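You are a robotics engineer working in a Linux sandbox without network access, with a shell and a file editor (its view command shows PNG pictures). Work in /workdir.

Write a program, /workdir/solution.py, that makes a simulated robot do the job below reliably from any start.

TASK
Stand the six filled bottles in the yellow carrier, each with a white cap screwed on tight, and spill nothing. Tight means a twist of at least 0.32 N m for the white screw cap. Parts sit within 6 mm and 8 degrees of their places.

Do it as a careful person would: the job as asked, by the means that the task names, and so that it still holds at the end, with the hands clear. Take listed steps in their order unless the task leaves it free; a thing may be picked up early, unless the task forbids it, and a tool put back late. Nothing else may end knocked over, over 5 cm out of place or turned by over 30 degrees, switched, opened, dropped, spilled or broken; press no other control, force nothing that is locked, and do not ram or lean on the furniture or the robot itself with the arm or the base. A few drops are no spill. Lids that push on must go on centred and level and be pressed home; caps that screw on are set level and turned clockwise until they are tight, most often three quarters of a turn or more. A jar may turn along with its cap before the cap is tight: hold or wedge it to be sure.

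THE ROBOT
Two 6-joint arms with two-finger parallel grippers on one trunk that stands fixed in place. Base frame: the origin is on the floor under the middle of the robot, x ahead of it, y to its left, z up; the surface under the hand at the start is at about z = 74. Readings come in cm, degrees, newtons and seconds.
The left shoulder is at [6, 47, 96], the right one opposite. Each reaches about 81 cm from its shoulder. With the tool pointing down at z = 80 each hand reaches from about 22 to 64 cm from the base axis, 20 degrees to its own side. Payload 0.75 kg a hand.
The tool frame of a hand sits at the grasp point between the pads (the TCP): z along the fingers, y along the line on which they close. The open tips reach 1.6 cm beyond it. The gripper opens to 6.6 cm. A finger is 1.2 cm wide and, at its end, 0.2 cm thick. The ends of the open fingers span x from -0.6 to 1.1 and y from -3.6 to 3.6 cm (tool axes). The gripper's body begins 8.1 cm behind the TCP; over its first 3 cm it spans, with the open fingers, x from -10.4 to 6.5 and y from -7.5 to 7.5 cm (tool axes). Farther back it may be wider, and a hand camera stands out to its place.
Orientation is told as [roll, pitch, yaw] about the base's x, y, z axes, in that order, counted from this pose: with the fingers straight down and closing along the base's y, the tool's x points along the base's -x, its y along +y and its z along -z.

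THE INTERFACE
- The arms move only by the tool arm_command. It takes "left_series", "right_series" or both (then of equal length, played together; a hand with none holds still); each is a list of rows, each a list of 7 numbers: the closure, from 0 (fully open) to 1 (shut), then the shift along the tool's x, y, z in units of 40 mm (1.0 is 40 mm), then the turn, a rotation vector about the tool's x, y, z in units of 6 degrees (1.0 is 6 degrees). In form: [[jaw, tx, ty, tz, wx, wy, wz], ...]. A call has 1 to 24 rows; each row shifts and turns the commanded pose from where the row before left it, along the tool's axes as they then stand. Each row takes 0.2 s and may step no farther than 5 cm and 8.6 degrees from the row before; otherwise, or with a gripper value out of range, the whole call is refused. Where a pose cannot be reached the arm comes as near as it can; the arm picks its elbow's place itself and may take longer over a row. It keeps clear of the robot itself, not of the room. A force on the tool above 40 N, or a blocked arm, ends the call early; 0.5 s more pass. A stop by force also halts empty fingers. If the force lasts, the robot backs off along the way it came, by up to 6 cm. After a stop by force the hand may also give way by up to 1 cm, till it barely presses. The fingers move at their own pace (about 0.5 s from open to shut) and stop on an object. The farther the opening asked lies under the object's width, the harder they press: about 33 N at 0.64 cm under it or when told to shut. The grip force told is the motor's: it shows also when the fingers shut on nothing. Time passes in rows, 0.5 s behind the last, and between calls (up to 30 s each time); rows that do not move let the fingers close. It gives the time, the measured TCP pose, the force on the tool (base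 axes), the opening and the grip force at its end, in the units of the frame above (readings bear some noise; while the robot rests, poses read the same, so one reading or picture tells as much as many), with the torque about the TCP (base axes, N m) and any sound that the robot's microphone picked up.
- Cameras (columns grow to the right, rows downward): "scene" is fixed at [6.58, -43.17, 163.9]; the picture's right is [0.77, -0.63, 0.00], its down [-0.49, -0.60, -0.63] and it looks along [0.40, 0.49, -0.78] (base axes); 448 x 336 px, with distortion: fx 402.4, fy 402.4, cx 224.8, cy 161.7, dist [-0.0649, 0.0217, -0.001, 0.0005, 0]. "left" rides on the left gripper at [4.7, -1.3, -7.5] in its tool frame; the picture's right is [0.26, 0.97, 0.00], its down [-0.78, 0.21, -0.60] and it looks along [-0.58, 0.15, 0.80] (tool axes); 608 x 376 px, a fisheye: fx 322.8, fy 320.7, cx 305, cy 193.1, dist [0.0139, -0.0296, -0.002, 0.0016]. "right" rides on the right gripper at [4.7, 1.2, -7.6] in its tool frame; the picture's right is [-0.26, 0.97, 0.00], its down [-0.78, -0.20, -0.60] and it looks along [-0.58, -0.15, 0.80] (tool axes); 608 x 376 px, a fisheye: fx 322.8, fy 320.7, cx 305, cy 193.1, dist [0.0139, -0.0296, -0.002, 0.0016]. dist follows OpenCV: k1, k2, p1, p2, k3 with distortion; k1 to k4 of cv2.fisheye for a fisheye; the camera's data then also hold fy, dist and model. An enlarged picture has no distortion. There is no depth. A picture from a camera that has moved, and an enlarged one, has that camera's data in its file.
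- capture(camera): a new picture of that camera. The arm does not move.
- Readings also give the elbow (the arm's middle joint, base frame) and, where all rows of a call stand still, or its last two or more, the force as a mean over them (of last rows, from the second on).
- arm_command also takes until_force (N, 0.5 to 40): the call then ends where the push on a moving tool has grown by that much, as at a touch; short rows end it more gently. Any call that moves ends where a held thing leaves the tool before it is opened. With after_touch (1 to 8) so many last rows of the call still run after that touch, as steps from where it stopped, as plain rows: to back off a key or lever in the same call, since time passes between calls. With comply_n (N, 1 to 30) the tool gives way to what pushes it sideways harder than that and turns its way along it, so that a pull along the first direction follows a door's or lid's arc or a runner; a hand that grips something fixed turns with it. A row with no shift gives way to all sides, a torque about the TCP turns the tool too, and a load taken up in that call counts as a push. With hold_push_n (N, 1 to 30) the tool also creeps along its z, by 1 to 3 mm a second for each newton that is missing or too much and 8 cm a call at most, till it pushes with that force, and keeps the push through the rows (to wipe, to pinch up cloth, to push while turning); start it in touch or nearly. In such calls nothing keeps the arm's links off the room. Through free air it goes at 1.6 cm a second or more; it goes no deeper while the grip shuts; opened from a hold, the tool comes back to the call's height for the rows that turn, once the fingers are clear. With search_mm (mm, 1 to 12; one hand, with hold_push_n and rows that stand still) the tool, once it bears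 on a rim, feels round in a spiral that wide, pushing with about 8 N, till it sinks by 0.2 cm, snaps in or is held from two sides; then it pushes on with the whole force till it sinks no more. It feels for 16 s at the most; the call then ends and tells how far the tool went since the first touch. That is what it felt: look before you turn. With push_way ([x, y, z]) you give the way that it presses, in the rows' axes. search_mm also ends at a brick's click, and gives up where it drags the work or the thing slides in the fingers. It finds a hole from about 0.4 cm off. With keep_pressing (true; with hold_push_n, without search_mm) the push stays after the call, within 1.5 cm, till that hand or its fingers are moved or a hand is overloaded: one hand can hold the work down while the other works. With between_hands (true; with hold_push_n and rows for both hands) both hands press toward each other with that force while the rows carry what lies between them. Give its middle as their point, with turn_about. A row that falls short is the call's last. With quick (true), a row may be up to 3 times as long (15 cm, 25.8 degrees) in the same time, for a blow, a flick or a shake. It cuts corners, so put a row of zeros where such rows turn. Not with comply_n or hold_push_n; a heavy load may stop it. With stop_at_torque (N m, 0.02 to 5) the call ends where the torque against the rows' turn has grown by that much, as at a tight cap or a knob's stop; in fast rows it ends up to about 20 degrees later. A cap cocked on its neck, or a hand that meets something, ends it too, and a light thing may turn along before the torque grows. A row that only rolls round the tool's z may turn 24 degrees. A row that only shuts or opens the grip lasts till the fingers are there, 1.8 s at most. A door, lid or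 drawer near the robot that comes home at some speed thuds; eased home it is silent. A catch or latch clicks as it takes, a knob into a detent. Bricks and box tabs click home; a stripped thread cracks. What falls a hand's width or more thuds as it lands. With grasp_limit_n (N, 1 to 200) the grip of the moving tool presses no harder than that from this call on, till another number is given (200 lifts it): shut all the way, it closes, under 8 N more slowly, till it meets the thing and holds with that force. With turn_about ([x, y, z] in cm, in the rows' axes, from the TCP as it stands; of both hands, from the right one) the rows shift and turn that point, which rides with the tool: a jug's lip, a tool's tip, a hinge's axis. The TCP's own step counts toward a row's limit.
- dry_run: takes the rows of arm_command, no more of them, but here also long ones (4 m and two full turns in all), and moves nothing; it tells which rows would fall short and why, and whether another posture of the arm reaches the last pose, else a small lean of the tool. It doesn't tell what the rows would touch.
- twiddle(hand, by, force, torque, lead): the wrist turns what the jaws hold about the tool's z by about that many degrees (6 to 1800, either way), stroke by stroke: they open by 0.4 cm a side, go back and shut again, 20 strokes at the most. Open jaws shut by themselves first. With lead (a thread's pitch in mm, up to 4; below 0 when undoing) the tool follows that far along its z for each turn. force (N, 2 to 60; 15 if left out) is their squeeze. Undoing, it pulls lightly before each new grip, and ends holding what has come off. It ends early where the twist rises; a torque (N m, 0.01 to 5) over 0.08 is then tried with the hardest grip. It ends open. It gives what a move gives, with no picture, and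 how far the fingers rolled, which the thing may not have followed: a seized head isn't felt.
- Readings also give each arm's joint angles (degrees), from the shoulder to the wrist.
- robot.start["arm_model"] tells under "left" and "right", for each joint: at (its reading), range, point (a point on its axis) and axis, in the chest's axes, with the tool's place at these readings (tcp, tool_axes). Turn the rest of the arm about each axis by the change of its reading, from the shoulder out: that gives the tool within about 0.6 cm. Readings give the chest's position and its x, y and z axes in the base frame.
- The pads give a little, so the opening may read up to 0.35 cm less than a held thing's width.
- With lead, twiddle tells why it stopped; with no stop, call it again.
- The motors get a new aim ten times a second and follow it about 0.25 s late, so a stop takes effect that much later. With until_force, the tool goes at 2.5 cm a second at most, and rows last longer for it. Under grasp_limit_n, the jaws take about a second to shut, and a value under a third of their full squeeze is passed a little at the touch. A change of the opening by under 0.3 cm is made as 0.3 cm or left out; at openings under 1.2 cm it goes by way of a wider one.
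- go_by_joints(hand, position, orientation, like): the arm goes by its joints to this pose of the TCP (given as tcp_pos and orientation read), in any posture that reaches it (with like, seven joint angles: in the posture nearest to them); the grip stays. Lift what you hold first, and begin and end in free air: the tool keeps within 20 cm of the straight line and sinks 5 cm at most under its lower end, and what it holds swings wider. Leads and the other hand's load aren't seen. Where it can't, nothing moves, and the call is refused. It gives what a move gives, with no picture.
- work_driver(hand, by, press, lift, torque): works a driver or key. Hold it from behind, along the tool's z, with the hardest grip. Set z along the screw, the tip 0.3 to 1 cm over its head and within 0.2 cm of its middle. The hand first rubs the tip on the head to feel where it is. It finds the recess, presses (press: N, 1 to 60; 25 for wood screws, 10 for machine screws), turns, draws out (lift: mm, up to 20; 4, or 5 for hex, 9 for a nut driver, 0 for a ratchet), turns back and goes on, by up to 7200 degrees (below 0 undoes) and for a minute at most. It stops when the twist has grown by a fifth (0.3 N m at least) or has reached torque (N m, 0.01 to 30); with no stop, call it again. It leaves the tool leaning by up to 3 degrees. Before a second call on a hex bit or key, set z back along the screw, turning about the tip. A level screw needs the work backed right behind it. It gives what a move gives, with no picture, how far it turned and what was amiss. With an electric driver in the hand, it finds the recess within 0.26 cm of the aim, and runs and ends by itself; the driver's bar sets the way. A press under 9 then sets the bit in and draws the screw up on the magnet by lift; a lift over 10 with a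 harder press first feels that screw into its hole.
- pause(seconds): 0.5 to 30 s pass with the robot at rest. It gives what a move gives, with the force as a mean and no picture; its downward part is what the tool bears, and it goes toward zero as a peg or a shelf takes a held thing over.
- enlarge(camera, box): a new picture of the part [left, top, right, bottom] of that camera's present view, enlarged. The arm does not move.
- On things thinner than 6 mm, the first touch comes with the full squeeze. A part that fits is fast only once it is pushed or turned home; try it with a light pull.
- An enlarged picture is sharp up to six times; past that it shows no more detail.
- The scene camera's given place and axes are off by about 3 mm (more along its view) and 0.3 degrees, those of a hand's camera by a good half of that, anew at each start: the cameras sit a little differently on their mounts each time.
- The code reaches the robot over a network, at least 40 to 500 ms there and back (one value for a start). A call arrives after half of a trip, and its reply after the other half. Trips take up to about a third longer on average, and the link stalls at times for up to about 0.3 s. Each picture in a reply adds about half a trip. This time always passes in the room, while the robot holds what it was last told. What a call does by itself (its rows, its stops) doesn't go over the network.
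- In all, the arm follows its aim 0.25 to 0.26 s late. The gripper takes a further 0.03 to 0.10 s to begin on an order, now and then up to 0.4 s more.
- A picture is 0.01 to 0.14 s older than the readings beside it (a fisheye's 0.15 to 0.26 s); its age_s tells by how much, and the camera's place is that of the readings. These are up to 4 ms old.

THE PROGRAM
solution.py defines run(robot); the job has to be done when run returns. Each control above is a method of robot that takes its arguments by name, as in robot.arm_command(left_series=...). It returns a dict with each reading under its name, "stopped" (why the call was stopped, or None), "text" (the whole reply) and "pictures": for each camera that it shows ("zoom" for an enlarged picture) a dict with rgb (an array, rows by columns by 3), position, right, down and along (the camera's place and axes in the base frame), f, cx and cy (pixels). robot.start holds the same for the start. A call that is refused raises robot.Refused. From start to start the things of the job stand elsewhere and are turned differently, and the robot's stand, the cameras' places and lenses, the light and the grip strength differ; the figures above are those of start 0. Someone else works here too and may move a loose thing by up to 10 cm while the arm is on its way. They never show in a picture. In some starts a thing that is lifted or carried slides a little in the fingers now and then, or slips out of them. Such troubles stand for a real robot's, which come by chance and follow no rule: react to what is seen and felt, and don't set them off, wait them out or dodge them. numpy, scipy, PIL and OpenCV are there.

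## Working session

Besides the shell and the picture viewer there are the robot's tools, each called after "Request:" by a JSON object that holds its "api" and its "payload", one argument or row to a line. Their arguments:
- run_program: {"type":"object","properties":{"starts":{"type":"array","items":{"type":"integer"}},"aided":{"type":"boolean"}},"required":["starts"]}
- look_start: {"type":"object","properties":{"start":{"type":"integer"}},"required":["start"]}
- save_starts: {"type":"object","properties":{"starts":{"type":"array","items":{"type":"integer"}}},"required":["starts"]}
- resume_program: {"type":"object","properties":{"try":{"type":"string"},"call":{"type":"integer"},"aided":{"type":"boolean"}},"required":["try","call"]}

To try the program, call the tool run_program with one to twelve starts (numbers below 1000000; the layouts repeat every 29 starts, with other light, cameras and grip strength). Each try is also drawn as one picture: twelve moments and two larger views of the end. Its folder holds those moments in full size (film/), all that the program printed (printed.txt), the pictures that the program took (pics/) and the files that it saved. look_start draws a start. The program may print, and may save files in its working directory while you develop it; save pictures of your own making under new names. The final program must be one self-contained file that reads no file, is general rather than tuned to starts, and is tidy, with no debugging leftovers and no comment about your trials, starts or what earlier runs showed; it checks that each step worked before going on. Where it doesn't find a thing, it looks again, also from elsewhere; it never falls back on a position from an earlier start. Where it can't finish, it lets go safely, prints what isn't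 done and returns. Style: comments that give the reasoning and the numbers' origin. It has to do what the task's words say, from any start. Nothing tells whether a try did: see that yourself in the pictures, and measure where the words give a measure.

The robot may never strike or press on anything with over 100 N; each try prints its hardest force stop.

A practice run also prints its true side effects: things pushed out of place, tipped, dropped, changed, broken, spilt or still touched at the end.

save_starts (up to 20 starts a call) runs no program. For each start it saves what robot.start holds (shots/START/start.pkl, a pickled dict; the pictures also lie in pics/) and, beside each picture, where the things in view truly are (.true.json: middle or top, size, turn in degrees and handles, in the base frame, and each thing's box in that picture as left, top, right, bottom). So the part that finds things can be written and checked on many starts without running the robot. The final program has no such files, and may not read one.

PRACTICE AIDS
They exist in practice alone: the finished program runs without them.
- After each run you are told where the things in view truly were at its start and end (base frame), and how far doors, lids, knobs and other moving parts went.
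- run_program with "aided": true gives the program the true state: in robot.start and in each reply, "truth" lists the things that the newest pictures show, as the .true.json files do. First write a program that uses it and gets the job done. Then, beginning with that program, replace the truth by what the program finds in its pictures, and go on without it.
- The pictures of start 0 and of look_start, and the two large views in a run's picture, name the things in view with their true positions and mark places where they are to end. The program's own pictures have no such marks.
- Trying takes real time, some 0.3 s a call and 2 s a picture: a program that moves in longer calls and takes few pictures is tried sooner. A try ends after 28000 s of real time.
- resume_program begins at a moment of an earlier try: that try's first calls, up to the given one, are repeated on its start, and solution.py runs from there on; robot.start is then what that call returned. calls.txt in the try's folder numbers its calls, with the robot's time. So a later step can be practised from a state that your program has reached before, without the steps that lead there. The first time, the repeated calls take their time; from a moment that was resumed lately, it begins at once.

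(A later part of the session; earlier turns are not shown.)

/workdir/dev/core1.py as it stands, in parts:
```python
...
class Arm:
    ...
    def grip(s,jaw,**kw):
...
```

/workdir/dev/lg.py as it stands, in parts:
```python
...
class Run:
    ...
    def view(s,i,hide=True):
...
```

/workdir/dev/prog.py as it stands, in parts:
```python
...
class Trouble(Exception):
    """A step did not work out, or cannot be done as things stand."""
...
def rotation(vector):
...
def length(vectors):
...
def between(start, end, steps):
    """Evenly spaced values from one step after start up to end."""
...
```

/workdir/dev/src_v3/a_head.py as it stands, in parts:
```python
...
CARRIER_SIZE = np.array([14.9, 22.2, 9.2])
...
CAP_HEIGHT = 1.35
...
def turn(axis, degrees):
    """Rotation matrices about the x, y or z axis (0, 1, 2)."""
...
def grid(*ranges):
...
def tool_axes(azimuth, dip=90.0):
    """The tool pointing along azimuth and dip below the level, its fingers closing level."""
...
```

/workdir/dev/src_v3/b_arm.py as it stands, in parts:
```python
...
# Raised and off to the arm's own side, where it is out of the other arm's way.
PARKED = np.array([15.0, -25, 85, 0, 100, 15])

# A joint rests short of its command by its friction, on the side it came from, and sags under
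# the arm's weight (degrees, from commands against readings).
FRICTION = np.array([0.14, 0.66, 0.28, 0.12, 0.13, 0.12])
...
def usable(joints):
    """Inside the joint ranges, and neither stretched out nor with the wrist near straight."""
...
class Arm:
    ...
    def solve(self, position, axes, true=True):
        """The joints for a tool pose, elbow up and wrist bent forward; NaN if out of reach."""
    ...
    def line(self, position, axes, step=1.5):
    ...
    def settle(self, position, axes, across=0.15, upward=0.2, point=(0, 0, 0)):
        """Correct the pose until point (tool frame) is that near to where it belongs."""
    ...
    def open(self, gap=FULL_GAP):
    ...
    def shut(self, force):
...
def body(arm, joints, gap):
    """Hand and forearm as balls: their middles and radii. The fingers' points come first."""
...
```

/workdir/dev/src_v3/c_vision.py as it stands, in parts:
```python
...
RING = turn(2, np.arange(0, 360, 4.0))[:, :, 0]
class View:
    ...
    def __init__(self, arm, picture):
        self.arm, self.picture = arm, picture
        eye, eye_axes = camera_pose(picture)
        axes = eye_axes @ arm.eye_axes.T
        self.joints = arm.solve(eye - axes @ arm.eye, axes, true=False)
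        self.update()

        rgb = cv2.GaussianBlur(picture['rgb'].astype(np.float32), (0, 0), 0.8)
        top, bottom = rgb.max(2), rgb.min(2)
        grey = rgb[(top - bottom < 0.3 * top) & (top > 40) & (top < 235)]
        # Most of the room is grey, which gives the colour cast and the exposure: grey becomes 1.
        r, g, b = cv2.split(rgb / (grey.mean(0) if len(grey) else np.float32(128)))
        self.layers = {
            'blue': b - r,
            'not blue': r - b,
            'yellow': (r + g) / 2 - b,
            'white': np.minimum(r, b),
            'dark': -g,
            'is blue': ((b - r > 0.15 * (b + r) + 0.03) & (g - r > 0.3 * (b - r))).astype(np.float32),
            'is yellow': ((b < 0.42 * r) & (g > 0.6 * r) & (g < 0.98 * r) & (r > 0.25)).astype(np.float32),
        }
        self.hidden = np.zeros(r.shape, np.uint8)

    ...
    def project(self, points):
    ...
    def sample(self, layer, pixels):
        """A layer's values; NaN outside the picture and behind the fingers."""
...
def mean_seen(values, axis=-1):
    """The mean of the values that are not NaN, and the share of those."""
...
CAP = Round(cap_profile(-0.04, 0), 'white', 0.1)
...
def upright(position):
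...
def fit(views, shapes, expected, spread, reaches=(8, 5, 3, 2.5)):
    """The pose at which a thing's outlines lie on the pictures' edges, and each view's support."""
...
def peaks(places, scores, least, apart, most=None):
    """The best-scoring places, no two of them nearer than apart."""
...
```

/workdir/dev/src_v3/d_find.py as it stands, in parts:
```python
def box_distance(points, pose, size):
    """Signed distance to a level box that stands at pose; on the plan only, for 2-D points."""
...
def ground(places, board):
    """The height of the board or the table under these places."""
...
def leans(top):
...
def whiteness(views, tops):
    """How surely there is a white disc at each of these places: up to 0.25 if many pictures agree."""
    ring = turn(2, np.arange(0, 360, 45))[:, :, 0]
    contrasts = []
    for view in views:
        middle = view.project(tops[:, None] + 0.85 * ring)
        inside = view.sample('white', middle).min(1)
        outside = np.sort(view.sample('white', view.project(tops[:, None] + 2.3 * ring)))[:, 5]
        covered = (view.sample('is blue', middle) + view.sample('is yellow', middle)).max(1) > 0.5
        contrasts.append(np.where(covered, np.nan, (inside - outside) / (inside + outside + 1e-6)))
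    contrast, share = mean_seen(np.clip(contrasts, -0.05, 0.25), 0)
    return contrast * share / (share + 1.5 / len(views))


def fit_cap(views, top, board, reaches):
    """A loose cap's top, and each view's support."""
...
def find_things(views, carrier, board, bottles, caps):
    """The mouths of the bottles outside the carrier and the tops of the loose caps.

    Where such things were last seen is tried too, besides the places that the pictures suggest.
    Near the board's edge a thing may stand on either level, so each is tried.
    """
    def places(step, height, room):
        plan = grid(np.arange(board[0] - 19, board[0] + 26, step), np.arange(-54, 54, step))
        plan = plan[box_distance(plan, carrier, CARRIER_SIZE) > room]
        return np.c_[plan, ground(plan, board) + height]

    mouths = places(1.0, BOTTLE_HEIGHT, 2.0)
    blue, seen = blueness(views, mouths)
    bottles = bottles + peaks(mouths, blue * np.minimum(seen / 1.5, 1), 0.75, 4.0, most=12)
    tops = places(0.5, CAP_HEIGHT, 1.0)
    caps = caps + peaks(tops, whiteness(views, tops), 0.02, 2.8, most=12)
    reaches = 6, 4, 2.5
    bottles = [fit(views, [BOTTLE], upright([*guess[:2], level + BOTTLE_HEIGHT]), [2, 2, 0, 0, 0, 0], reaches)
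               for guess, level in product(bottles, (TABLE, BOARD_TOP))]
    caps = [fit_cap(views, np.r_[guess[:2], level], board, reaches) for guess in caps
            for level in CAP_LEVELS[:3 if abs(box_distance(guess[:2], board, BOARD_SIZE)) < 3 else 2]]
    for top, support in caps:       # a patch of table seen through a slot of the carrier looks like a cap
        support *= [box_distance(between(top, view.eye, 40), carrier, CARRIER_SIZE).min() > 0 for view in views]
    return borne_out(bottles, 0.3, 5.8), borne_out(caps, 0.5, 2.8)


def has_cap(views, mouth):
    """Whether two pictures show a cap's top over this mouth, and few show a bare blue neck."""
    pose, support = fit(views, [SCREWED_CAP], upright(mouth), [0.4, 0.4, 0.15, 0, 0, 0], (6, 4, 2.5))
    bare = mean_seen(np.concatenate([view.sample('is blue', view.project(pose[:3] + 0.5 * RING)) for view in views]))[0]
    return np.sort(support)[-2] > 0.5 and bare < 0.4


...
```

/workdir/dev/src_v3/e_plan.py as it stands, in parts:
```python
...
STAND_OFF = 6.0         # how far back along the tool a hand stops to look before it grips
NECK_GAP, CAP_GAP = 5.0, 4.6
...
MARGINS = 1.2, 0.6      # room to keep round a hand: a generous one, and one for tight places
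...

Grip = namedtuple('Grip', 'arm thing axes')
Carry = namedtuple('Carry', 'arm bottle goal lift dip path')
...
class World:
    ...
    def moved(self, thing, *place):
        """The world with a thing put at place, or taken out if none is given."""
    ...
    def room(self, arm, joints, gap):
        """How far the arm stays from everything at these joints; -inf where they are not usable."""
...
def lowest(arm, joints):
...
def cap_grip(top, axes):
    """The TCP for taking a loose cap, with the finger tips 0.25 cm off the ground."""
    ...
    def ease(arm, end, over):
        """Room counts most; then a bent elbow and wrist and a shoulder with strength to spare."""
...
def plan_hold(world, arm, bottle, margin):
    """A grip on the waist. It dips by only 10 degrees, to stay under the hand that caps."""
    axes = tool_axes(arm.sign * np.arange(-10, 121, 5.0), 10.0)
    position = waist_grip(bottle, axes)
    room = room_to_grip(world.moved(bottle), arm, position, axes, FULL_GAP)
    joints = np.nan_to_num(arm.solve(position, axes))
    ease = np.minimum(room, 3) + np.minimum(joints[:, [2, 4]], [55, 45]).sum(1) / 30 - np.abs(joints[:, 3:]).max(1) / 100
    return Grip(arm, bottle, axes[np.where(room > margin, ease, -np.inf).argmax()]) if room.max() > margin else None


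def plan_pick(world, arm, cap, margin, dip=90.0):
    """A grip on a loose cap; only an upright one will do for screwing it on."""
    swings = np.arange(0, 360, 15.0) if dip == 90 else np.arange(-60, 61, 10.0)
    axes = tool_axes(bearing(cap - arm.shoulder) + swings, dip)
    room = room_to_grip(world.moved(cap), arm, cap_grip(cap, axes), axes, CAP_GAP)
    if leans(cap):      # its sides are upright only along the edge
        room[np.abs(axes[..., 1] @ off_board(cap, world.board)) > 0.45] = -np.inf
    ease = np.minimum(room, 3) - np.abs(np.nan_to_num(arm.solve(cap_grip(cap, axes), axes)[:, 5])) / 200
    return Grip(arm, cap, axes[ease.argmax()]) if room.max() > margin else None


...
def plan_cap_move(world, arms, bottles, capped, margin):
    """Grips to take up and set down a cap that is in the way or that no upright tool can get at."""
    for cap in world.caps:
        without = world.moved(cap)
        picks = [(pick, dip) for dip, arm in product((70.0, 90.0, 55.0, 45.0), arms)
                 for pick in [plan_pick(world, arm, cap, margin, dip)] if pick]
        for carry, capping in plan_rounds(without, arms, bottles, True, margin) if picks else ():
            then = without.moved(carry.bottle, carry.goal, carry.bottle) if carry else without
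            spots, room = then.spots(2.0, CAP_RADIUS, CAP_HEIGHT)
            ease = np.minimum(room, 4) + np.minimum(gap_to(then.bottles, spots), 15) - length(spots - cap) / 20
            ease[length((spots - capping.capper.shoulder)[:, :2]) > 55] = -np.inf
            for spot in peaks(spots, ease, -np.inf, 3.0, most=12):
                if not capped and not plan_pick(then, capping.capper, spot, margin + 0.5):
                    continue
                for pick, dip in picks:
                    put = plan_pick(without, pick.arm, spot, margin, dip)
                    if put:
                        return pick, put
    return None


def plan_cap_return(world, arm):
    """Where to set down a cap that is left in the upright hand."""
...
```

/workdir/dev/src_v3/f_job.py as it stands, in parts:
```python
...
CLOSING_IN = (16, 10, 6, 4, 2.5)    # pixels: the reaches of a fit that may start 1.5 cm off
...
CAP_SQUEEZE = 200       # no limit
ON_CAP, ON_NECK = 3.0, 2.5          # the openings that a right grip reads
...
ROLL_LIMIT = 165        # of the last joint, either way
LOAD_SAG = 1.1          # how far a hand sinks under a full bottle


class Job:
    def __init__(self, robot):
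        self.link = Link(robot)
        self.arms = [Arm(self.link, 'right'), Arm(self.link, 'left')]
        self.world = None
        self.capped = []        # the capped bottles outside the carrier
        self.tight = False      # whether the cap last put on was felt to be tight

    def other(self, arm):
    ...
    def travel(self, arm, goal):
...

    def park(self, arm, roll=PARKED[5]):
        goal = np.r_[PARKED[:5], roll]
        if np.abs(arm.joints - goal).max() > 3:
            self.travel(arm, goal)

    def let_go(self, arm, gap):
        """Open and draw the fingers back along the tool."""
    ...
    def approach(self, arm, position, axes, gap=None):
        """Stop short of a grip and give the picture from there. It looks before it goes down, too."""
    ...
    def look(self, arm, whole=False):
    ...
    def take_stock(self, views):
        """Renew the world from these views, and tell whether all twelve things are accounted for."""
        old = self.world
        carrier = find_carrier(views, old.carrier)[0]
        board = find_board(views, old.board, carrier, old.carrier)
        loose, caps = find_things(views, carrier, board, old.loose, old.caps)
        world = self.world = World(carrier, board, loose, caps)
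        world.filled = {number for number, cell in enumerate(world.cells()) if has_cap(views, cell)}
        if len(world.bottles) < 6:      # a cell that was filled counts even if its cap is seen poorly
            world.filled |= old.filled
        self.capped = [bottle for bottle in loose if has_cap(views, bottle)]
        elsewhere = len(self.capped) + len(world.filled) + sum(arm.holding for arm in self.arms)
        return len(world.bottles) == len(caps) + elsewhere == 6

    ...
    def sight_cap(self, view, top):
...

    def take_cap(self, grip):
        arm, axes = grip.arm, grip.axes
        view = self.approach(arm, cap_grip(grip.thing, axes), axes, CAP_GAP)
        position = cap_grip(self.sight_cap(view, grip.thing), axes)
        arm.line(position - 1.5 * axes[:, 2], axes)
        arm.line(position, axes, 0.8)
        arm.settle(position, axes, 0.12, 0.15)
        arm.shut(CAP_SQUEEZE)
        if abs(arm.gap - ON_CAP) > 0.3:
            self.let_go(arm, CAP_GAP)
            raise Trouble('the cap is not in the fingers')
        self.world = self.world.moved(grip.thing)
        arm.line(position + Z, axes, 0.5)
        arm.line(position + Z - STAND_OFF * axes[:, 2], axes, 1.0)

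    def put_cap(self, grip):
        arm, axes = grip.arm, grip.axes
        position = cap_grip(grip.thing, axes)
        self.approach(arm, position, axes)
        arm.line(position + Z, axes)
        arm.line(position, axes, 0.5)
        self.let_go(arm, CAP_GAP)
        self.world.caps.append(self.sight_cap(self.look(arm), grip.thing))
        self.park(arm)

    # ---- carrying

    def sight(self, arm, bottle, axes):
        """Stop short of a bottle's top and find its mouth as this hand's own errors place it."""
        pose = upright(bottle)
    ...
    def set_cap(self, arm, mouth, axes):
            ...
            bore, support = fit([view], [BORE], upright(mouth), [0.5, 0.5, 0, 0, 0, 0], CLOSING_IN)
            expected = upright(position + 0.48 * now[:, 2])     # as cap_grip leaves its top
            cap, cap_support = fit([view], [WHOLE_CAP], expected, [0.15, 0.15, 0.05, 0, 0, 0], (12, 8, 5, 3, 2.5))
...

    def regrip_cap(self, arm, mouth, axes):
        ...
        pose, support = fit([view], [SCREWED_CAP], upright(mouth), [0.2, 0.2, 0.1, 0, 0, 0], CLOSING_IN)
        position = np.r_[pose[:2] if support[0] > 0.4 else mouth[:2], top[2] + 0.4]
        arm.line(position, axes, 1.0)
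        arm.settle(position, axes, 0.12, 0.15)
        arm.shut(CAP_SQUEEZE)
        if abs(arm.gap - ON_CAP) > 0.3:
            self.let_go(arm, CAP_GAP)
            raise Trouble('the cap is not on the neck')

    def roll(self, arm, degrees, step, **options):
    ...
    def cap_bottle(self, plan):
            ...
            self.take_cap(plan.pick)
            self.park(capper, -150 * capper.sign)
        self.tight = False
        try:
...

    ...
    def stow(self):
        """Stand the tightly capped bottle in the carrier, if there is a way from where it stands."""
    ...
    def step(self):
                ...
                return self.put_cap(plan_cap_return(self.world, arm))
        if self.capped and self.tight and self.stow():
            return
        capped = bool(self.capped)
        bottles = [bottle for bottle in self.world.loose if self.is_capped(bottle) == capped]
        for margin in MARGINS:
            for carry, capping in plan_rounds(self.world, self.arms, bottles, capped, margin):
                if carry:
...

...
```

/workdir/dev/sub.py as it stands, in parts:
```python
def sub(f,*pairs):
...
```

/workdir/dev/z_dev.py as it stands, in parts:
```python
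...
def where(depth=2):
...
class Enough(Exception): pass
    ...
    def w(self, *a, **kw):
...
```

```bash
cd /workdir; cat > dev/t15.py <<'EOF'
import sys; sys.path.insert(0,'dev')
from lg import *
def feats(views,top,board):
    t,sup=fit_cap(views,np.array(top,float),board,(6,4,2.5))
    out=[]
    for v,s in zip(views,sup):
        if s<0.5: continue
        a=v.sample('white',v.project(t+np.vstack([r*RING[::5] for r in (0.3,0.7,1.05)])))
        rim=v.sample('white',v.project(t+1.38*RING[::3])); ins=v.sample('white',v.project(t+1.0*RING[::3]))
        if np.isfinite(a).all(): out.append((np.ptp(np.percentile(a,[5,95]))/a.mean(), np.nanmean(rim>ins), a.mean()))
    out=np.array(out).reshape(-1,3)
    return t.round(1),len(out),np.median(out,0).round(2),out[:,0].round(2)
for run,a,b,pts in (('021_start28',28,48,[[31.2,5.5,76.35],[38.9,-17.2,76.35],[33.4,-13.4,76.35],[32.7,17.5,76.35],[35.7,-8.8,76.35],[36.5,38.2,75.35],[33.5,38,75.35],[34.5,38.5,75.35]]),
                    ('021_start3',30,50,[[41.1,-28.7,76.35],[39.8,29.6,76.35],[33.4,10.5,76.35],[38.1,-22.1,76.35]])):
    R=Run(run); views=[R.view(i) for i in range(a,min(b,len(R.pics))) if 'survey' in R.pics[i]['tag']]; w=R.pics[a]['world']
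    for p in pts: print(run,*feats(views,p,w['board']))
for run in ('020_start31','020_start34','020_start13','020_start27','019_start9','019_start4'):
    R=Run(run); idx=[i for i,p in enumerate(R.pics) if p['world'] is None]; w=R.pics[idx[-1]+1]['world']
    views=[R.view(i) for i in idx if 'sweep' in R.pics[i]['tag']]
    for p in w['caps']: print(run,*feats(views,p,w['board']))
EOF
python dev/t15.py
```

```text
021_start28 [31.2  5.5 76.4] 10 [0.02 0.   1.96] [0.01 0.01 0.01 0.02 0.01 0.02 0.01 0.21 0.02 0.05]
021_start28 [ 38.9 -17.2  76.4] 9 [0.01 0.   2.06] [0.01 0.01 0.01 0.05 0.07 0.02 0.01 0.01 0.19]
021_start28 [ 33.4 -13.4  76.4] 5 [0.36 0.9  1.32] [0.11 0.17 0.43 0.36 0.46]
021_start28 [32.7 17.5 76.4] 7 [0.31 0.8  1.32] [0.31 0.15 0.27 0.37 0.38 0.34 0.24]
021_start28 [35.7 -8.8 76.4] 8 [0.02 0.   1.92] [0.03 0.02 0.24 0.03 0.02 0.02 0.01 0.01]
021_start28 [36.2 37.6 75.4] 0 [nan nan nan] []
021_start28 [33.5 38.  75.4] 0 [nan nan nan] []
021_start28 [34.5 38.5 75.4] 0 [nan nan nan] []
021_start3 [ 41.1 -28.7  76.4] 8 [0.01 0.   2.01] [0.01 0.02 0.02 0.04 0.01 0.12 0.01 0.01]
021_start3 [39.8 29.6 76.4] 9 [0.02 0.   1.95] [0.03 0.01 0.02 0.02 0.01 1.34 0.01 0.12 0.01]
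021_start3 [33.4 10.5 76.4] 7 [0.02 0.   1.98] [0.52 0.01 0.02 0.02 0.02 0.01 0.02]
021_start3 [ 38.2 -22.1  76.4] 10 [0.36 0.83 1.31] [0.18 0.17 0.22 0.48 0.59 0.45 0.15 0.38 0.53 0.34]
020_start31 [38.7 -9.6 76.4] 5 [0.03 0.   1.99] [0.05 0.02 0.02 0.08 0.03]
020_start31 [38.8  0.3 76.4] 5 [0.03 0.   1.93] [0.02 0.03 0.05 0.03 0.03]
020_start31 [30.8  1.4 76.4] 2 [0.02 0.   2.07] [0.01 0.02]
020_start31 [ 46.8 -28.4  76.4] 4 [0.07 0.   1.79] [0.02 0.04 0.09 0.4 ]
020_start31 [ 29.5 -28.1  76.4] 5 [0.02 0.   2.03] [0.01 0.02 0.01 0.05 0.07]
020_start31 [32.5  9.8 76.4] 4 [0.02 0.   2.  ] [0.02 0.06 0.02 0.02]
020_start34 [ 35.4 -20.9  76.4] 5 [0.02 0.   2.17] [0.01 0.02 0.02 0.03 0.11]
020_start34 [33.9 -9.6 76.4] 2 [0.05 0.   2.1 ] [0.02 0.08]
020_start34 [44.9 11.7 76.4] 3 [0.02 0.   2.02] [0.02 0.03 0.02]
020_start34 [36.2  8.5 76.4] 3 [0.02 0.   2.02] [0.02 0.03 0.01]
020_start34 [ 30.1 -29.6  76.4] 3 [0.01 0.   2.19] [0.01 0.01 0.01]
020_start34 [ 56.2 -40.4  76.4] 3 [0.03 0.   2.04] [0.03 0.03 0.17]
020_start13 [38.8 -2.3 76.4] 4 [0.03 0.   1.92] [0.05 0.03 0.04 0.03]
020_start13 [ 35.8 -17.6  76.4] 4 [0.01 0.   1.97] [0.01 0.01 0.   0.01]
020_start13 [33.2 12.9 76.4] 2 [0.01 0.   1.98] [0.01 0.01]
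020_start13 [ 33.6 -22.2  76.4] 4 [0.01 0.   1.98] [0.01 0.01 0.   0.02]
020_start13 [37.1 18.9 76.4] 3 [0.01 0.   1.98] [0.02 0.   0.01]
020_start13 [42.7 24.6 76.4] 4 [0.02 0.   2.02] [0.03 0.01 0.02 0.02]
020_start27 [44.3 21.9 76.4] 3 [0.01 0.   1.95] [0.02 0.01 0.01]
020_start27 [ 32.4 -24.5  76.4] 3 [0.01 0.   2.  ] [0.01 0.01 0.01]
020_start27 [44.  16.3 76.4] 3 [0.07 0.   1.87] [0.06 0.07 0.08]
020_start27 [29.8 -5.2 76.4] 1 [0.01 0.   1.9 ] [0.01]
020_start27 [35.6 26.3 76.4] 3 [0.02 0.   1.95] [0.02 0.02 0.01]
020_start27 [36.7 18.6 76.4] 3 [0.02 0.   1.96] [0.03 0.02 0.02]
019_start9 [38.8 -7.6 76.4] 4 [0.04 0.   1.97] [0.05 0.03 0.01 0.06]
019_start9 [30.8 -8.  76.4] 2 [0.01 0.   2.08] [0.01 0.02]
019_start9 [38.8  1.2 76.4] 3 [0.03 0.   1.89] [0.03 0.03 0.01]
019_start9 [ 29.  -17.6  76.4] 1 [0.01 0.   2.3 ] [0.01]
019_start9 [ 30.  -29.2  76.4] 4 [0.01 0.   1.96] [0.01 0.01 0.01 0.03]
019_start9 [31.6 10.6 76.4] 3 [0.01 0.   1.95] [0.01 0.01 0.01]
019_start4 [42.5 -4.4 76.4] 3 [0.08 0.   1.9 ] [0.01 0.1  0.08]
019_start4 [35.6 -3.1 76.4] 3 [0.01 0.   1.92] [0.   0.06 0.01]
019_start4 [ 42.8 -32.8  76.4] 3 [0.06 0.   1.98] [0.   0.06 0.06]
019_start4 [ 40.9 -26.5  76.4] 4 [0.02 0.   2.1 ] [0.01 0.07 0.02 0.01]
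019_start4 [ 34.3 -34.   76.4] 4 [0.03 0.   1.92] [0.01 0.07 0.04 0.03]
019_start4 [35.9 13.1 76.4] 3 [0.   0.   1.92] [0.   0.04 0.  ]
numpy/_core/fromnumeric.py:3860: RuntimeWarning: Mean of empty slice.
  return _methods._mean(a, axis=axis, dtype=dtype,
numpy/_core/_methods.py:136: RuntimeWarning: invalid value encountered in divide
  ret = um.true_divide(
```

```bash
cd /workdir; cat > dev/t16.py <<'EOF'
import sys; sys.path.insert(0,'dev')
from lg import *
R=Run('021_start28'); views=[R.view(i) for i in range(28,48)]; w=R.pics[28]['world']
P=grid(np.arange(20,75,.1),np.arange(-58,58,.1),[75.35])
S=np.array([v.sample('white',v.project(P)) for v in views[:]],np.float32)
m=np.nanmedian(S,0).reshape(550,1160)
cv2.imwrite('dev/a.png',np.nan_to_num(m[::-1,::-1]*120).clip(0,255).astype(np.uint8))
for p in ([36.8,39.5,75.35],[36.5,38.5,75.35],[37,37.6,75.35]): print(fit_cap(views,np.array(p),w['board'],(6,4,2.5)))
EOF
python dev/t16.py 2>&1 | grep -v Warn
```

```text
(array([37.73, 38.2 , 75.35]), array([0.  , 0.04, 0.  , 0.  , 0.  , 0.12, 0.  , 0.  , 0.08, 0.04, 0.  , 0.04, 0.08, 0.08, 0.  , 0.  , 0.  , 0.  , 0.  , 0.04]))
(array([36.49, 37.78, 75.35]), array([0.  , 0.12, 0.  , 0.  , 0.  , 0.08, 0.  , 0.  , 0.04, 0.08, 0.  , 0.04, 0.04, 0.08, 0.  , 0.  , 0.  , 0.  , 0.  , 0.12]))
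(array([36.67, 37.85, 75.35]), array([0.  , 0.12, 0.  , 0.  , 0.  , 0.08, 0.  , 0.  , 0.04, 0.04, 0.  , 0.04, 0.04, 0.12, 0.  , 0.  , 0.  , 0.  , 0.  , 0.08]))
```

View /workdir/dev/a.png

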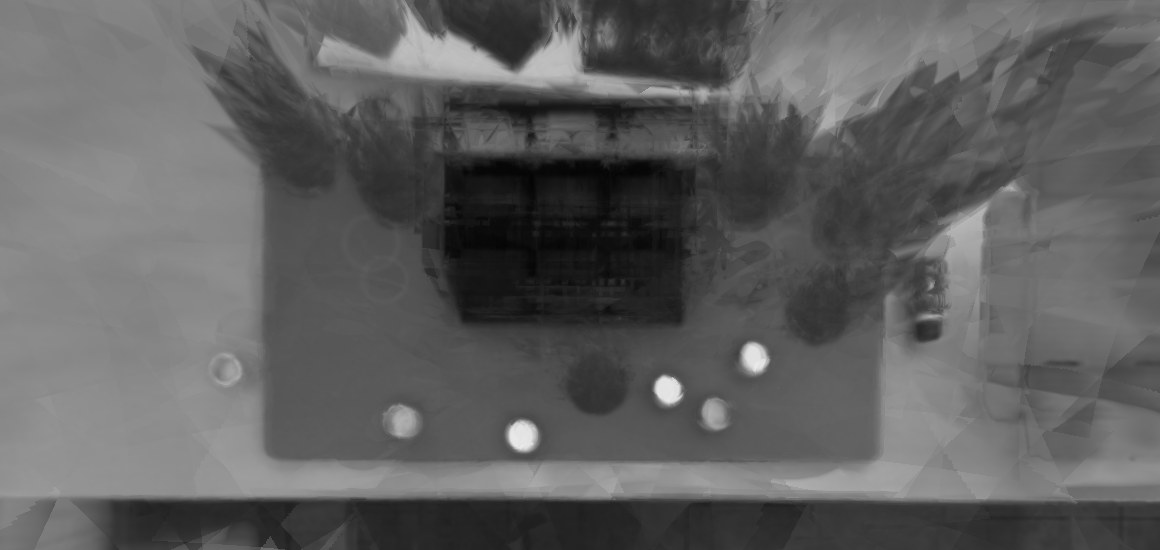

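```bash
cd /workdir; cat > dev/t17.py <<'EOF'
import sys; sys.path.insert(0,'dev')
from lg import *
def white2(views, tops, k=5, r=1.3):
    ring = turn(2, np.arange(0, 360, 45))[:, :, 0]
    contrasts = []
    for view in views:
        if 'near white' not in view.layers or view.k!=k: view.layers['near white']=cv2.dilate(view.layers['white'],np.ones((k,k),np.uint8)); view.k=k
        middle = view.project(tops[:, None] + r * ring)
        inside = view.sample('near white', middle).min(1)
        outside = np.sort(view.sample('white', view.project(tops[:, None] + 2.3 * ring)))[:, 5]
        covered = (view.sample('is blue', middle) + view.sample('is yellow', middle)).max(1) > 0.5
        contrasts.append(np.where(covered, np.nan, (inside - outside) / (inside + outside + 1e-6)))
    contrast, share = mean_seen(np.clip(contrasts, -0.05, 0.25), 0)
    return contrast * share / (share + 1.5 / len(views))
R=Run('021_start28'); w=R.pics[28]['world']
for views in ([R.view(i) for i in range(28,34)],[R.view(i) for i in range(28,48)]):
    print(fit_cap(views,np.array([38,35.4,75.35]),w['board'],(6,4,2.5)))
    plan = grid(np.arange(w['board'][0] - 19, w['board'][0] + 26, .5), np.arange(-54, 54, .5)); plan = plan[box_distance(plan, w['carrier'], CARRIER_SIZE) > 1]
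    tops=np.c_[plan, ground(plan, w['board']) + CAP_HEIGHT]
    for name,f in (('old',whiteness),('k5',white2),('k3',lambda v,t:white2(v,t,3,1.4))):
        s=f(views,tops); P=peaks(tops,s,0.0,2.8,14)
        print(name,' '.join(f'({p[0]:.0f},{p[1]:.0f}){s[(tops==p).all(1)][0]:.3f}' for p in P))
EOF
python dev/t17.py 2>&1 | grep -v Warn
```

```text
(array([38.  , 35.36, 75.35]), array([0.  , 0.24, 0.  , 0.6 , 0.64, 0.56]))
old (39,-18)0.182 (33,18)0.173 (36,-9)0.168 (33,-14)0.156 (31,6)0.143 (59,-10)0.143 (60,-2)0.143 (66,-6)0.136 (65,-11)0.111 (59,-7)0.100 (59,10)0.100 (61,8)0.100 (61,-17)0.100 (70,-6)0.100
k5 (39,-17)0.182 (33,18)0.177 (33,-14)0.175 (35,-9)0.167 (31,6)0.143 (66,-5)0.143 (65,-10)0.136 (60,8)0.100 (69,-10)0.100 (61,-17)0.100 (60,-6)0.100 (70,-6)0.100 (61,19)0.099 (67,6)0.093
k3 (39,-18)0.182 (33,18)0.165 (33,-14)0.164 (35,-9)0.160 (31,6)0.143 (66,-6)0.115 (61,-17)0.100 (61,19)0.084 (60,8)0.074 (65,-11)0.073 (61,-12)0.057 (60,-6)0.052 (70,-6)0.046 (69,24)0.046
(array([37.96, 35.35, 75.35]), array([0.  , 0.24, 0.  , 0.68, 0.56, 0.64, 0.16, 0.  , 0.56, 0.28, 0.  , 0.12, 0.16, 0.4 , 0.  , 0.  , 0.32, 0.  , 0.  , 0.08]))
old (39,-18)0.214 (35,-8)0.214 (31,6)0.213 (61,4)0.173 (61,-3)0.159 (33,18)0.154 (59,-8)0.133 (66,-3)0.129 (33,-13)0.127 (61,-10)0.115 (61,-14)0.112 (66,-7)0.110 (70,-10)0.108 (61,12)0.108
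k5 (38,-18)0.214 (31,6)0.214 (35,-9)0.211 (33,18)0.197 (34,-14)0.190 (66,-6)0.169 (66,-3)0.162 (60,3)0.143 (70,-10)0.133 (70,-6)0.127 (60,6)0.122 (68,9)0.120 (65,-11)0.108 (61,10)0.106
k3 (39,-18)0.214 (31,6)0.210 (36,-9)0.206 (32,18)0.174 (33,-14)0.164 (61,5)0.100 (66,-10)0.100 (60,2)0.100 (66,-6)0.083 (61,-12)0.076 (61,10)0.071 (70,-9)0.068 (61,-17)0.057 (63,-20)0.050
```

```bash
cd /workdir; sed -i "s/^    tops=np.c_/    plan=plan[~((plan[:,0]>w['carrier'][0]+3)\&(abs(plan[:,1]-w['board'][1])<13))\&~((plan[:,0]>w['board'][0]+17)\&(abs(plan[:,1]-w['board'][1])<26))]\n    tops=np.c_/; s/0.0,2.8,14/-0.01,2.8,16/" dev/t17.py; python dev/t17.py 2>&1 | grep -v Warn
```

```text
(array([38.  , 35.36, 75.35]), array([0.  , 0.24, 0.  , 0.6 , 0.64, 0.56]))
old (39,-18)0.182 (33,18)0.173 (36,-9)0.168 (33,-14)0.156 (31,6)0.143 (61,-17)0.100 (61,19)0.097 (61,23)0.088 (60,-12)0.083 (60,-31)0.048 (44,-32)0.028 (69,28)0.024 (38,35)0.022 (62,-34)0.022 (51,-20)0.022 (67,-42)0.016
k5 (39,-17)0.182 (33,18)0.177 (33,-14)0.175 (35,-9)0.167 (31,6)0.143 (61,-17)0.100 (61,19)0.099 (38,35)0.062 (59,-30)0.057 (62,-36)0.036 (69,28)0.032 (46,-32)0.026 (60,-32)0.017 (42,-16)0.016 (26,-26)0.015 (54,-22)0.014
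k3 (39,-18)0.182 (33,18)0.165 (33,-14)0.164 (35,-9)0.160 (31,6)0.143 (61,-17)0.100 (61,19)0.084 (38,36)0.045 (59,-30)0.029 (45,-32)0.018 (54,-22)0.010 (61,-23)0.009 (26,-54)0.007 (26,-36)0.006 (53,-52)0.005 (27,24)0.004
(array([37.96, 35.35, 75.35]), array([0.  , 0.24, 0.  , 0.68, 0.56, 0.64, 0.16, 0.  , 0.56, 0.28, 0.  , 0.12, 0.16, 0.4 , 0.  , 0.  , 0.32, 0.  , 0.  , 0.08]))
old (38,-17)0.214 (35,-8)0.214 (31,6)0.213 (33,18)0.154 (33,-13)0.127 (61,-14)0.112 (61,23)0.078 (61,14)0.071 (61,-17)0.057 (61,19)0.055 (59,-30)0.047 (44,-32)0.034 (27,19)0.032 (26,-20)0.030 (27,-10)0.027 (26,-23)0.027
k5 (38,-17)0.214 (31,6)0.214 (35,-9)0.211 (33,18)0.197 (34,-14)0.190 (61,-14)0.085 (61,-17)0.057 (59,-30)0.057 (61,19)0.057 (59,15)0.049 (61,22)0.048 (38,35)0.039 (44,-32)0.037 (27,19)0.032 (59,-26)0.028 (53,-40)0.028
k3 (39,-18)0.214 (31,6)0.210 (36,-9)0.206 (32,18)0.174 (33,-14)0.164 (61,-14)0.066 (61,-17)0.057 (61,19)0.046 (61,22)0.035 (59,-30)0.029 (38,36)0.026 (61,15)0.022 (27,19)0.014 (56,-24)0.012 (45,-32)0.011 (51,-20)0.004
```

```bash
cd /workdir; cat > dev/t18.py <<'EOF'
import sys; sys.path.insert(0,'dev')
from t7 import *
g,t=arms
for M in ([40,0,112],[42,0,113]):
  M=np.array(M,float)
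  for spin in (0,45,90,135,180,225,270,315):
    C=tool_axes(90,0)@turn(2,spin); o=''
    for dip in (90,70,45):
        A=C@turn(1,dip-90); q=g.solve(M-1.5*A[:,2],A); o+=f' | {dip} {q.round().astype(int)} {"ok" if usable(q) else "--"} low {lowest(g,q):.0f}'
    print(M,spin,o); o=''
    for r in (90,-90):
        B=C@turn(0,180)@turn(2,r); q=t.solve(M-6*B[:,2],B); o+=f' | taker {r} {q.round().astype(int)} {"ok" if usable(q) else "--"} low {lowest(t,q):.0f}'
    print('      ',o)
  break
a=tool_axes(8-150); print(g.solve(np.array([42,-42,105.]),tool_axes(8)).round(1))
EOF
python dev/t18.py
```

```text
[ 40.   0. 112.] 0  | 90 [  37   17   94  105   56 -116] ok low 105 | 70 [  38   25   98  129   72 -136] ok low 100 | 45 [  43   39   91  149   94 -145] ok low 92
        | taker 90 [ 32  13 101 104  61 153] ok low 104 | taker -90 [ 32  13 101 104  61 -27] ok low 104
[ 40.   0. 112.] 45  | 90 [ 37  17  94 105  56 -71] ok low 104 | 70 [  43   16  106  141   56 -100] ok low 102 | 45 [  54   23  109  179   72 -125] -- low 97
        | taker 90 [  32   13  101  104   61 -162] ok low 104 | taker -90 [ 32  13 101 104  61  18] ok low 102
[ 40.   0. 112.] 90  | 90 [ 37  17  94 105  56 -26] ok low 104 | 70 [ 45   9 106 132  35 -48] ok low 104 | 45 [  59    8  108 -149   29 -117] ok low 104
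        | taker 90 [  32   13  101  104   61 -117] ok low 105 | taker -90 [ 32  13 101 104  61  63] ok low 101
[ 40.   0. 112.] 135  | 90 [ 37  17  94 105  56  19] ok low 102 | 70 [43  9 96 87 32 38] ok low 106 | 45 [ 54   7  88   2  26 123] ok low 109
        | taker 90 [ 32  13 101 104  61 -72] ok low 104 | taker -90 [ 32  13 101 104  61 108] ok low 102
[ 40.   0. 112.] 180  | 90 [ 37  17  94 105  56  64] ok low 101 | 70 [38 15 83 71 51 96] ok low 105 | 45 [ 43  23  56  33  70 131] ok low 112
        | taker 90 [ 32  13 101 104  61 -27] ok low 104 | taker -90 [ 32  13 101 104  61 153] ok low 104
[ 40.   0. 112.] 225  | 90 [ 37  17  94 105  56 109] ok low 102 | 70 [ 34  24  73  78  69 134] ok low 106 | 45 [                  35 -9223372036854775808 -9223372036854775808 -9223372036854775808 -9223372036854775808 -9223372036854775808] -- low nan
        | taker 90 [ 32  13 101 104  61  18] ok low 102 | taker -90 [  32   13  101  104   61 -162] ok low 104
[ 40.   0. 112.] 270  | 90 [ 37  17  94 105  56 154] ok low 104 | 70 [ 33  30  74  93  77 166] ok low 104 | 45 [                  33 -9223372036854775808 -9223372036854775808 -9223372036854775808 -9223372036854775808 -9223372036854775808] -- low nan
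        | taker 90 [ 32  13 101 104  61  63] ok low 101 | taker -90 [  32   13  101  104   61 -117] ok low 105
[ 40.   0. 112.] 315  | 90 [  37   17   94  105   56 -161] ok low 104 | 70 [  34   30   84  111   78 -166] ok low 102 | 45 [  35   49   60  119   99 -162] ok low 97
        | taker 90 [ 32  13 101 104  61 108] ok low 102 | taker -90 [ 32  13 101 104  61 -72] ok low 104
[ 7.9  0.8 91.   0.  88.2 -0.1]/workdir/dev/t18.py:9: RuntimeWarning: invalid value encountered in cast
  A=C@turn(1,dip-90); q=g.solve(M-1.5*A[:,2],A); o+=f' | {dip} {q.round().astype(int)} {"ok" if usable(q) else "--"} low {lowest(g,q):.0f}'
```

```bash
cd /workdir/dev; python - <<'EOF'
from sub import sub
sub('b_arm.py',("PARKED = np.array([15.0, -25, 85, 0, 100, 15])\n",
"""PARKED = np.array([15.0, -25, 85, 0, 100, 15])
# A hand with a cap waits lower, upright and 17 cm in from the table's edge, in case the cap slips.
WAITING = np.array([8.0, 0, 91, 0, 89])
"""))
sub('c_vision.py',("""            'white': np.minimum(r, b),
""","""            'white': np.minimum(r, b),
            'white nearby': cv2.dilate(np.minimum(r, b), np.ones((5, 5), np.uint8)),
"""))
sub('d_find.py',('''"""How surely there is a white disc at each of these places: up to 0.25 if many pictures agree."""''',
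'''"""How surely there is a white disc or ring at each of these places: up to 0.25 if many pictures agree."""'''),
("""        middle = view.project(tops[:, None] + 0.85 * ring)
        inside = view.sample('white', middle).min(1)
""","""        rim = view.project(tops[:, None] + 1.3 * ring)
        inside = view.sample('white nearby', rim).min(1)
"""),
("(view.sample('is blue', middle) + view.sample('is yellow', middle))","(view.sample('is blue', rim) + view.sample('is yellow', rim))"),
("""    tops = places(0.5, CAP_HEIGHT, 1.0)
    caps = caps + peaks(tops, whiteness(views, tops), 0.02, 2.8, most=12)
""","""    tops = places(0.5, CAP_HEIGHT, 1.0)
    tops = tops[(tops[:, 0] < board[0] + 15) | (np.abs(tops[:, 1] - board[1]) > 26)]     # not on the leaflet
    caps = caps + peaks(tops, whiteness(views, tops), 0.015, 2.8, most=18)
"""),
("def has_cap(views, mouth):",'''def is_upturned(views, top):
    """Whether a cap lies open side up: then its rim is brighter than what lies just inside it."""
    rim, inside = (np.concatenate([view.sample('white', view.project(top + radius * RING)) for view in views])
                   for radius in (1.38, 1.0))
    return not leans(top) and mean_seen(np.sign(rim - inside))[0] > 0


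def has_cap(views, mouth):'''))
sub('e_plan.py',("Grip = namedtuple('Grip', 'arm thing axes')","Grip = namedtuple('Grip', 'arm thing axes dip')"),
("""    axes = tool_axes(arm.sign * np.arange(-10, 121, 5.0), 10.0)
""","""    dip = 10.0
    axes = tool_axes(arm.sign * np.arange(-10, 121, 5.0), dip)
"""),
("""    return Grip(arm, bottle, axes[np.where(room > margin, ease, -np.inf).argmax()]) if room.max() > margin else None
""","""    best = np.where(room > margin, ease, -np.inf).argmax()
    return Grip(arm, bottle, axes[best], dip) if room[best] > margin else None
"""),
("""    return Grip(arm, cap, axes[ease.argmax()]) if room.max() > margin else None
""",'''    return Grip(arm, cap, axes[ease.argmax()], dip) if room.max() > margin else None


def plan_picks(world, arms, cap, margin):
    """The grips by which a cap can be taken up at all. A slanted tool reaches farther."""
    picks = [plan_pick(world, arm, cap, margin, dip) for dip, arm in product((70.0, 90.0, 55.0, 45.0), arms)]
    return [pick for pick in picks if pick]
'''),
("""        picks = [(pick, dip) for dip, arm in product((70.0, 90.0, 55.0, 45.0), arms)
                 for pick in [plan_pick(world, arm, cap, margin, dip)] if pick]
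""","""        picks = plan_picks(world, arms, cap, margin)
"""),
("""                for pick, dip in picks:
                    put = plan_pick(without, pick.arm, spot, margin, dip)
""","""                for pick in picks:
                    put = plan_pick(without, pick.arm, spot, margin, pick.dip)
"""))
sub('f_job.py',
("LOAD_SAG = 1.1          # how far a hand sinks under a full bottle\n",
"""LOAD_SAG = 1.1          # how far a hand sinks under a full bottle
CAP_DEPTH = 0.48        # of a held cap's top beyond the TCP, as cap_grip leaves it
MEETING = np.array([40.0, 0, 113])  # where both hands can lie level and still be above everything
"""),
("""        self.tight = False      # whether the cap last put on was felt to be tight
""","""        self.upturned = []      # the loose caps that lie open side up
        self.tight = False      # whether the cap last put on was felt to be tight
"""),
("""    def park(self, arm, roll=PARKED[5]):
        goal = np.r_[PARKED[:5], roll]
        if np.abs(arm.joints - goal).max() > 3:
            self.travel(arm, goal)
""","""    def park(self, arm):
        if np.abs(arm.joints - PARKED).max() > 3:
            self.travel(arm, PARKED)
"""),
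("""        elsewhere = len(""","""        self.upturned = [cap for cap in caps if is_upturned(views, cap)]
        elsewhere = len("""),
("""    def take_cap(self, grip):
        arm, axes = grip.arm, grip.axes
        view = self.approach(arm, cap_grip(grip.thing, axes), axes, CAP_GAP)
        position = cap_grip(self.sight_cap(view, grip.thing), axes)
        arm.line(position - 1.5 * axes[:, 2], axes)
""","""    def pinch_cap(self, arm, position, axes):
        arm.line(position - 1.5 * axes[:, 2], axes)
"""),
("""            raise Trouble('the cap is not in the fingers')
        self.world = self.world.moved(grip.thing)
""","""            raise Trouble('the cap is not in the fingers')

    def take_cap(self, grip):
        arm, axes = grip.arm, grip.axes
        view = self.approach(arm, cap_grip(grip.thing, axes), axes, CAP_GAP)
        position = cap_grip(self.sight_cap(view, grip.thing), axes)
        self.pinch_cap(arm, position, axes)
        self.world = self.world.moved(grip.thing)
"""),
("""    # ---- carrying
""",'''    def turn_over(self, grip):
        """Take up an upturned cap and pass it to the other hand, which takes it from its closed side."""
        giver, taker = grip.arm, self.other(grip.arm)
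        face = (grip.thing - CAP_HEIGHT * Z - cap_grip(grip.thing, grip.axes)) @ grip.axes     # in the tool frame
        self.take_cap(grip)
        # The giver's fingers hold it above and below, which leaves its sides to the taker's.
        offer = tool_axes(90 * giver.sign, 0) @ turn(2, 90 * giver.sign) @ turn(1, grip.dip - 90)
        axes = tool_axes(90 * taker.sign, 0)
        self.travel(giver, giver.solve(MEETING - offer @ face, offer))
        giver.settle(MEETING - offer @ face, offer)
        self.travel(taker, taker.solve(MEETING - 3 * STAND_OFF * axes[:, 2], axes))
        taker.open(CAP_GAP)
        taker.line(MEETING - STAND_OFF * axes[:, 2], axes)
        pose, support = fit([self.look(taker, whole=True)], [CAP], np.r_[MEETING, 90 * taker.sign * X],
                            [0.5, 0.5, 0.5, 0, 0, 0], (24, *CLOSING_IN))
        if support[0] < 0.45:
            raise Trouble('the cap is not where it should be')
        self.pinch_cap(taker, pose[:3] - CAP_DEPTH * axes[:, 2], axes)
        self.let_go(giver, CAP_GAP)
        self.park(giver)
        self.put_cap(plan_cap_return(self.world, taker))

    # ---- carrying
'''),
("upright(position + 0.48 * now[:, 2])     # as cap_grip leaves its top","upright(position + CAP_DEPTH * now[:, 2])"),
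("""        position = np.r_[pose[:2] if support[0] > 0.4 else mouth[:2], top[2] + 0.4]
        arm.line(position, axes, 1.0)
        arm.settle(position, axes, 0.12, 0.15)
        arm.shut(CAP_SQUEEZE)
        if abs(arm.gap - ON_CAP) > 0.3:
            self.let_go(arm, CAP_GAP)
            raise Trouble('the cap is not on the neck')
""","""        self.pinch_cap(arm, np.r_[pose[:2] if support[0] > 0.4 else mouth[:2], top[2] + 0.4], axes)
"""),
("            self.park(capper, -150 * capper.sign)\n","            self.travel(capper, np.r_[WAITING, -150 * capper.sign])\n"),
("""        if self.capped and self.tight and self.stow():
            return
""","""        if self.capped and self.tight and self.stow():
            return
        while self.upturned:
            for pick in plan_picks(self.world, self.arms, self.upturned.pop(), MARGINS[1]):
                return self.turn_over(pick)
"""))
EOF
cd ..; bash dev/build.sh; python -m pyflakes dev/prog.py; cat > dev/t18.py <<'EOF'
import sys; sys.path.insert(0,'dev')
from t7 import *
def rb(arm,joints,other,oj,g=CAP_GAP):
    (points, radii), (others, other_radii) = body(arm, joints, g), body(other, oj, 3.0)
    return (length(points[..., None, :] - others) - radii[:, None] - other_radii).min()
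for g,t in (arms,arms[::-1]):
  for dip in (90,70,55,45):
    A=tool_axes(10,dip); top=np.array([40,0,76.35]); face=(top-CAP_HEIGHT*Z-cap_grip(top,A))@A
    offer = tool_axes(90 * g.sign, 0) @ turn(2, 90 * g.sign) @ turn(1, dip - 90); axes=tool_axes(90*t.sign,0)
    q=g.solve(MEETING-offer@face,offer); back=g.solve(MEETING-offer@face-6*offer[:,2],offer)
    far=t.solve(MEETING-18*axes[:,2],axes); grip=t.solve(MEETING-CAP_DEPTH*axes[:,2],axes)
    print(g.name,dip,face,q.round(),usable(q),usable(back),lowest(g,q).round(),lowest(g,back).round(),'| far',far.round(),usable(far),lowest(t,far).round(),'way',rb(t,between(PARKED,far,20),g,q).round(1),'grip',rb(t,grip,g,q).round(2),'leave',rb(g,between(back,PARKED,30),t,grip).round(1), 'normal',(rotation(90*t.sign*X)@Z).round(), (offer@A.T@-Z).round(2))
EOF
python dev/t18.py
```

```text
right 90 [0.   0.   1.85] [ 37.  16.  94. 104.  56. -24.] True True 106.0 106.0 | far [  15.    4.  111.   96.   77. -115.] True 106.0 way 16.7 grip 1.46 leave 5.7 normal [0. 1. 0.] [-0.  1.  0.]
right 70 [0.35 0.   2.05] [ 44.   8. 106. 130.  34. -45.] True True 105.0 106.0 | far [  15.    4.  111.   96.   77. -115.] True 106.0 way 16.7 grip 1.23 leave 5.1 normal [0. 1. 0.] [-0.  1.  0.]
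right 55 [ 0.66 -0.    2.04] [ 53.   5. 109. 174.  24. -85.] False False 106.0 106.0 | far [  15.    4.  111.   96.   77. -115.] True 106.0 way 16.7 grip 1.05 leave 4.4 normal [0. 1. 0.] [0. 1. 0.]
right 45 [0.85 0.   1.95] [  58.    6.  108. -150.   27. -117.] True True 106.0 106.0 | far [  15.    4.  111.   96.   77. -115.] True 106.0 way 16.7 grip 0.87 leave 4.8 normal [0. 1. 0.] [-0.  1.  0.]
left 90 [0.   0.   1.85] [ 36.  16.  94. 104.  56. -24.] True True 106.0 106.0 | far [  15.    4.  111.   96.   76. -115.] True 106.0 way 16.7 grip 1.46 leave 5.7 normal [ 0. -1.  0.] [-0. -1.  0.]
left 70 [0.35 0.   2.05] [ 44.   8. 106. 130.  34. -45.] True True 106.0 106.0 | far [  15.    4.  111.   96.   76. -115.] True 106.0 way 16.7 grip 1.23 leave 5.1 normal [ 0. -1.  0.] [-0. -1.  0.]
left 55 [ 0.66 -0.    2.04] [ 53.   5. 109. 174.  24. -84.] False False 105.0 106.0 | far [  15.    4.  111.   96.   76. -115.] True 106.0 way 16.7 grip 1.05 leave 4.4 normal [ 0. -1.  0.] [ 0. -1.  0.]
left 45 [0.85 0.   1.95] [  58.    6.  108. -150.   27. -117.] True True 106.0 106.0 | far [  15.    4.  111.   96.   76. -115.] True 106.0 way 16.7 grip 0.87 leave 4.8 normal [ 0. -1.  0.] [-0. -1.  0.]
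python3.13: No module named pyflakes
```

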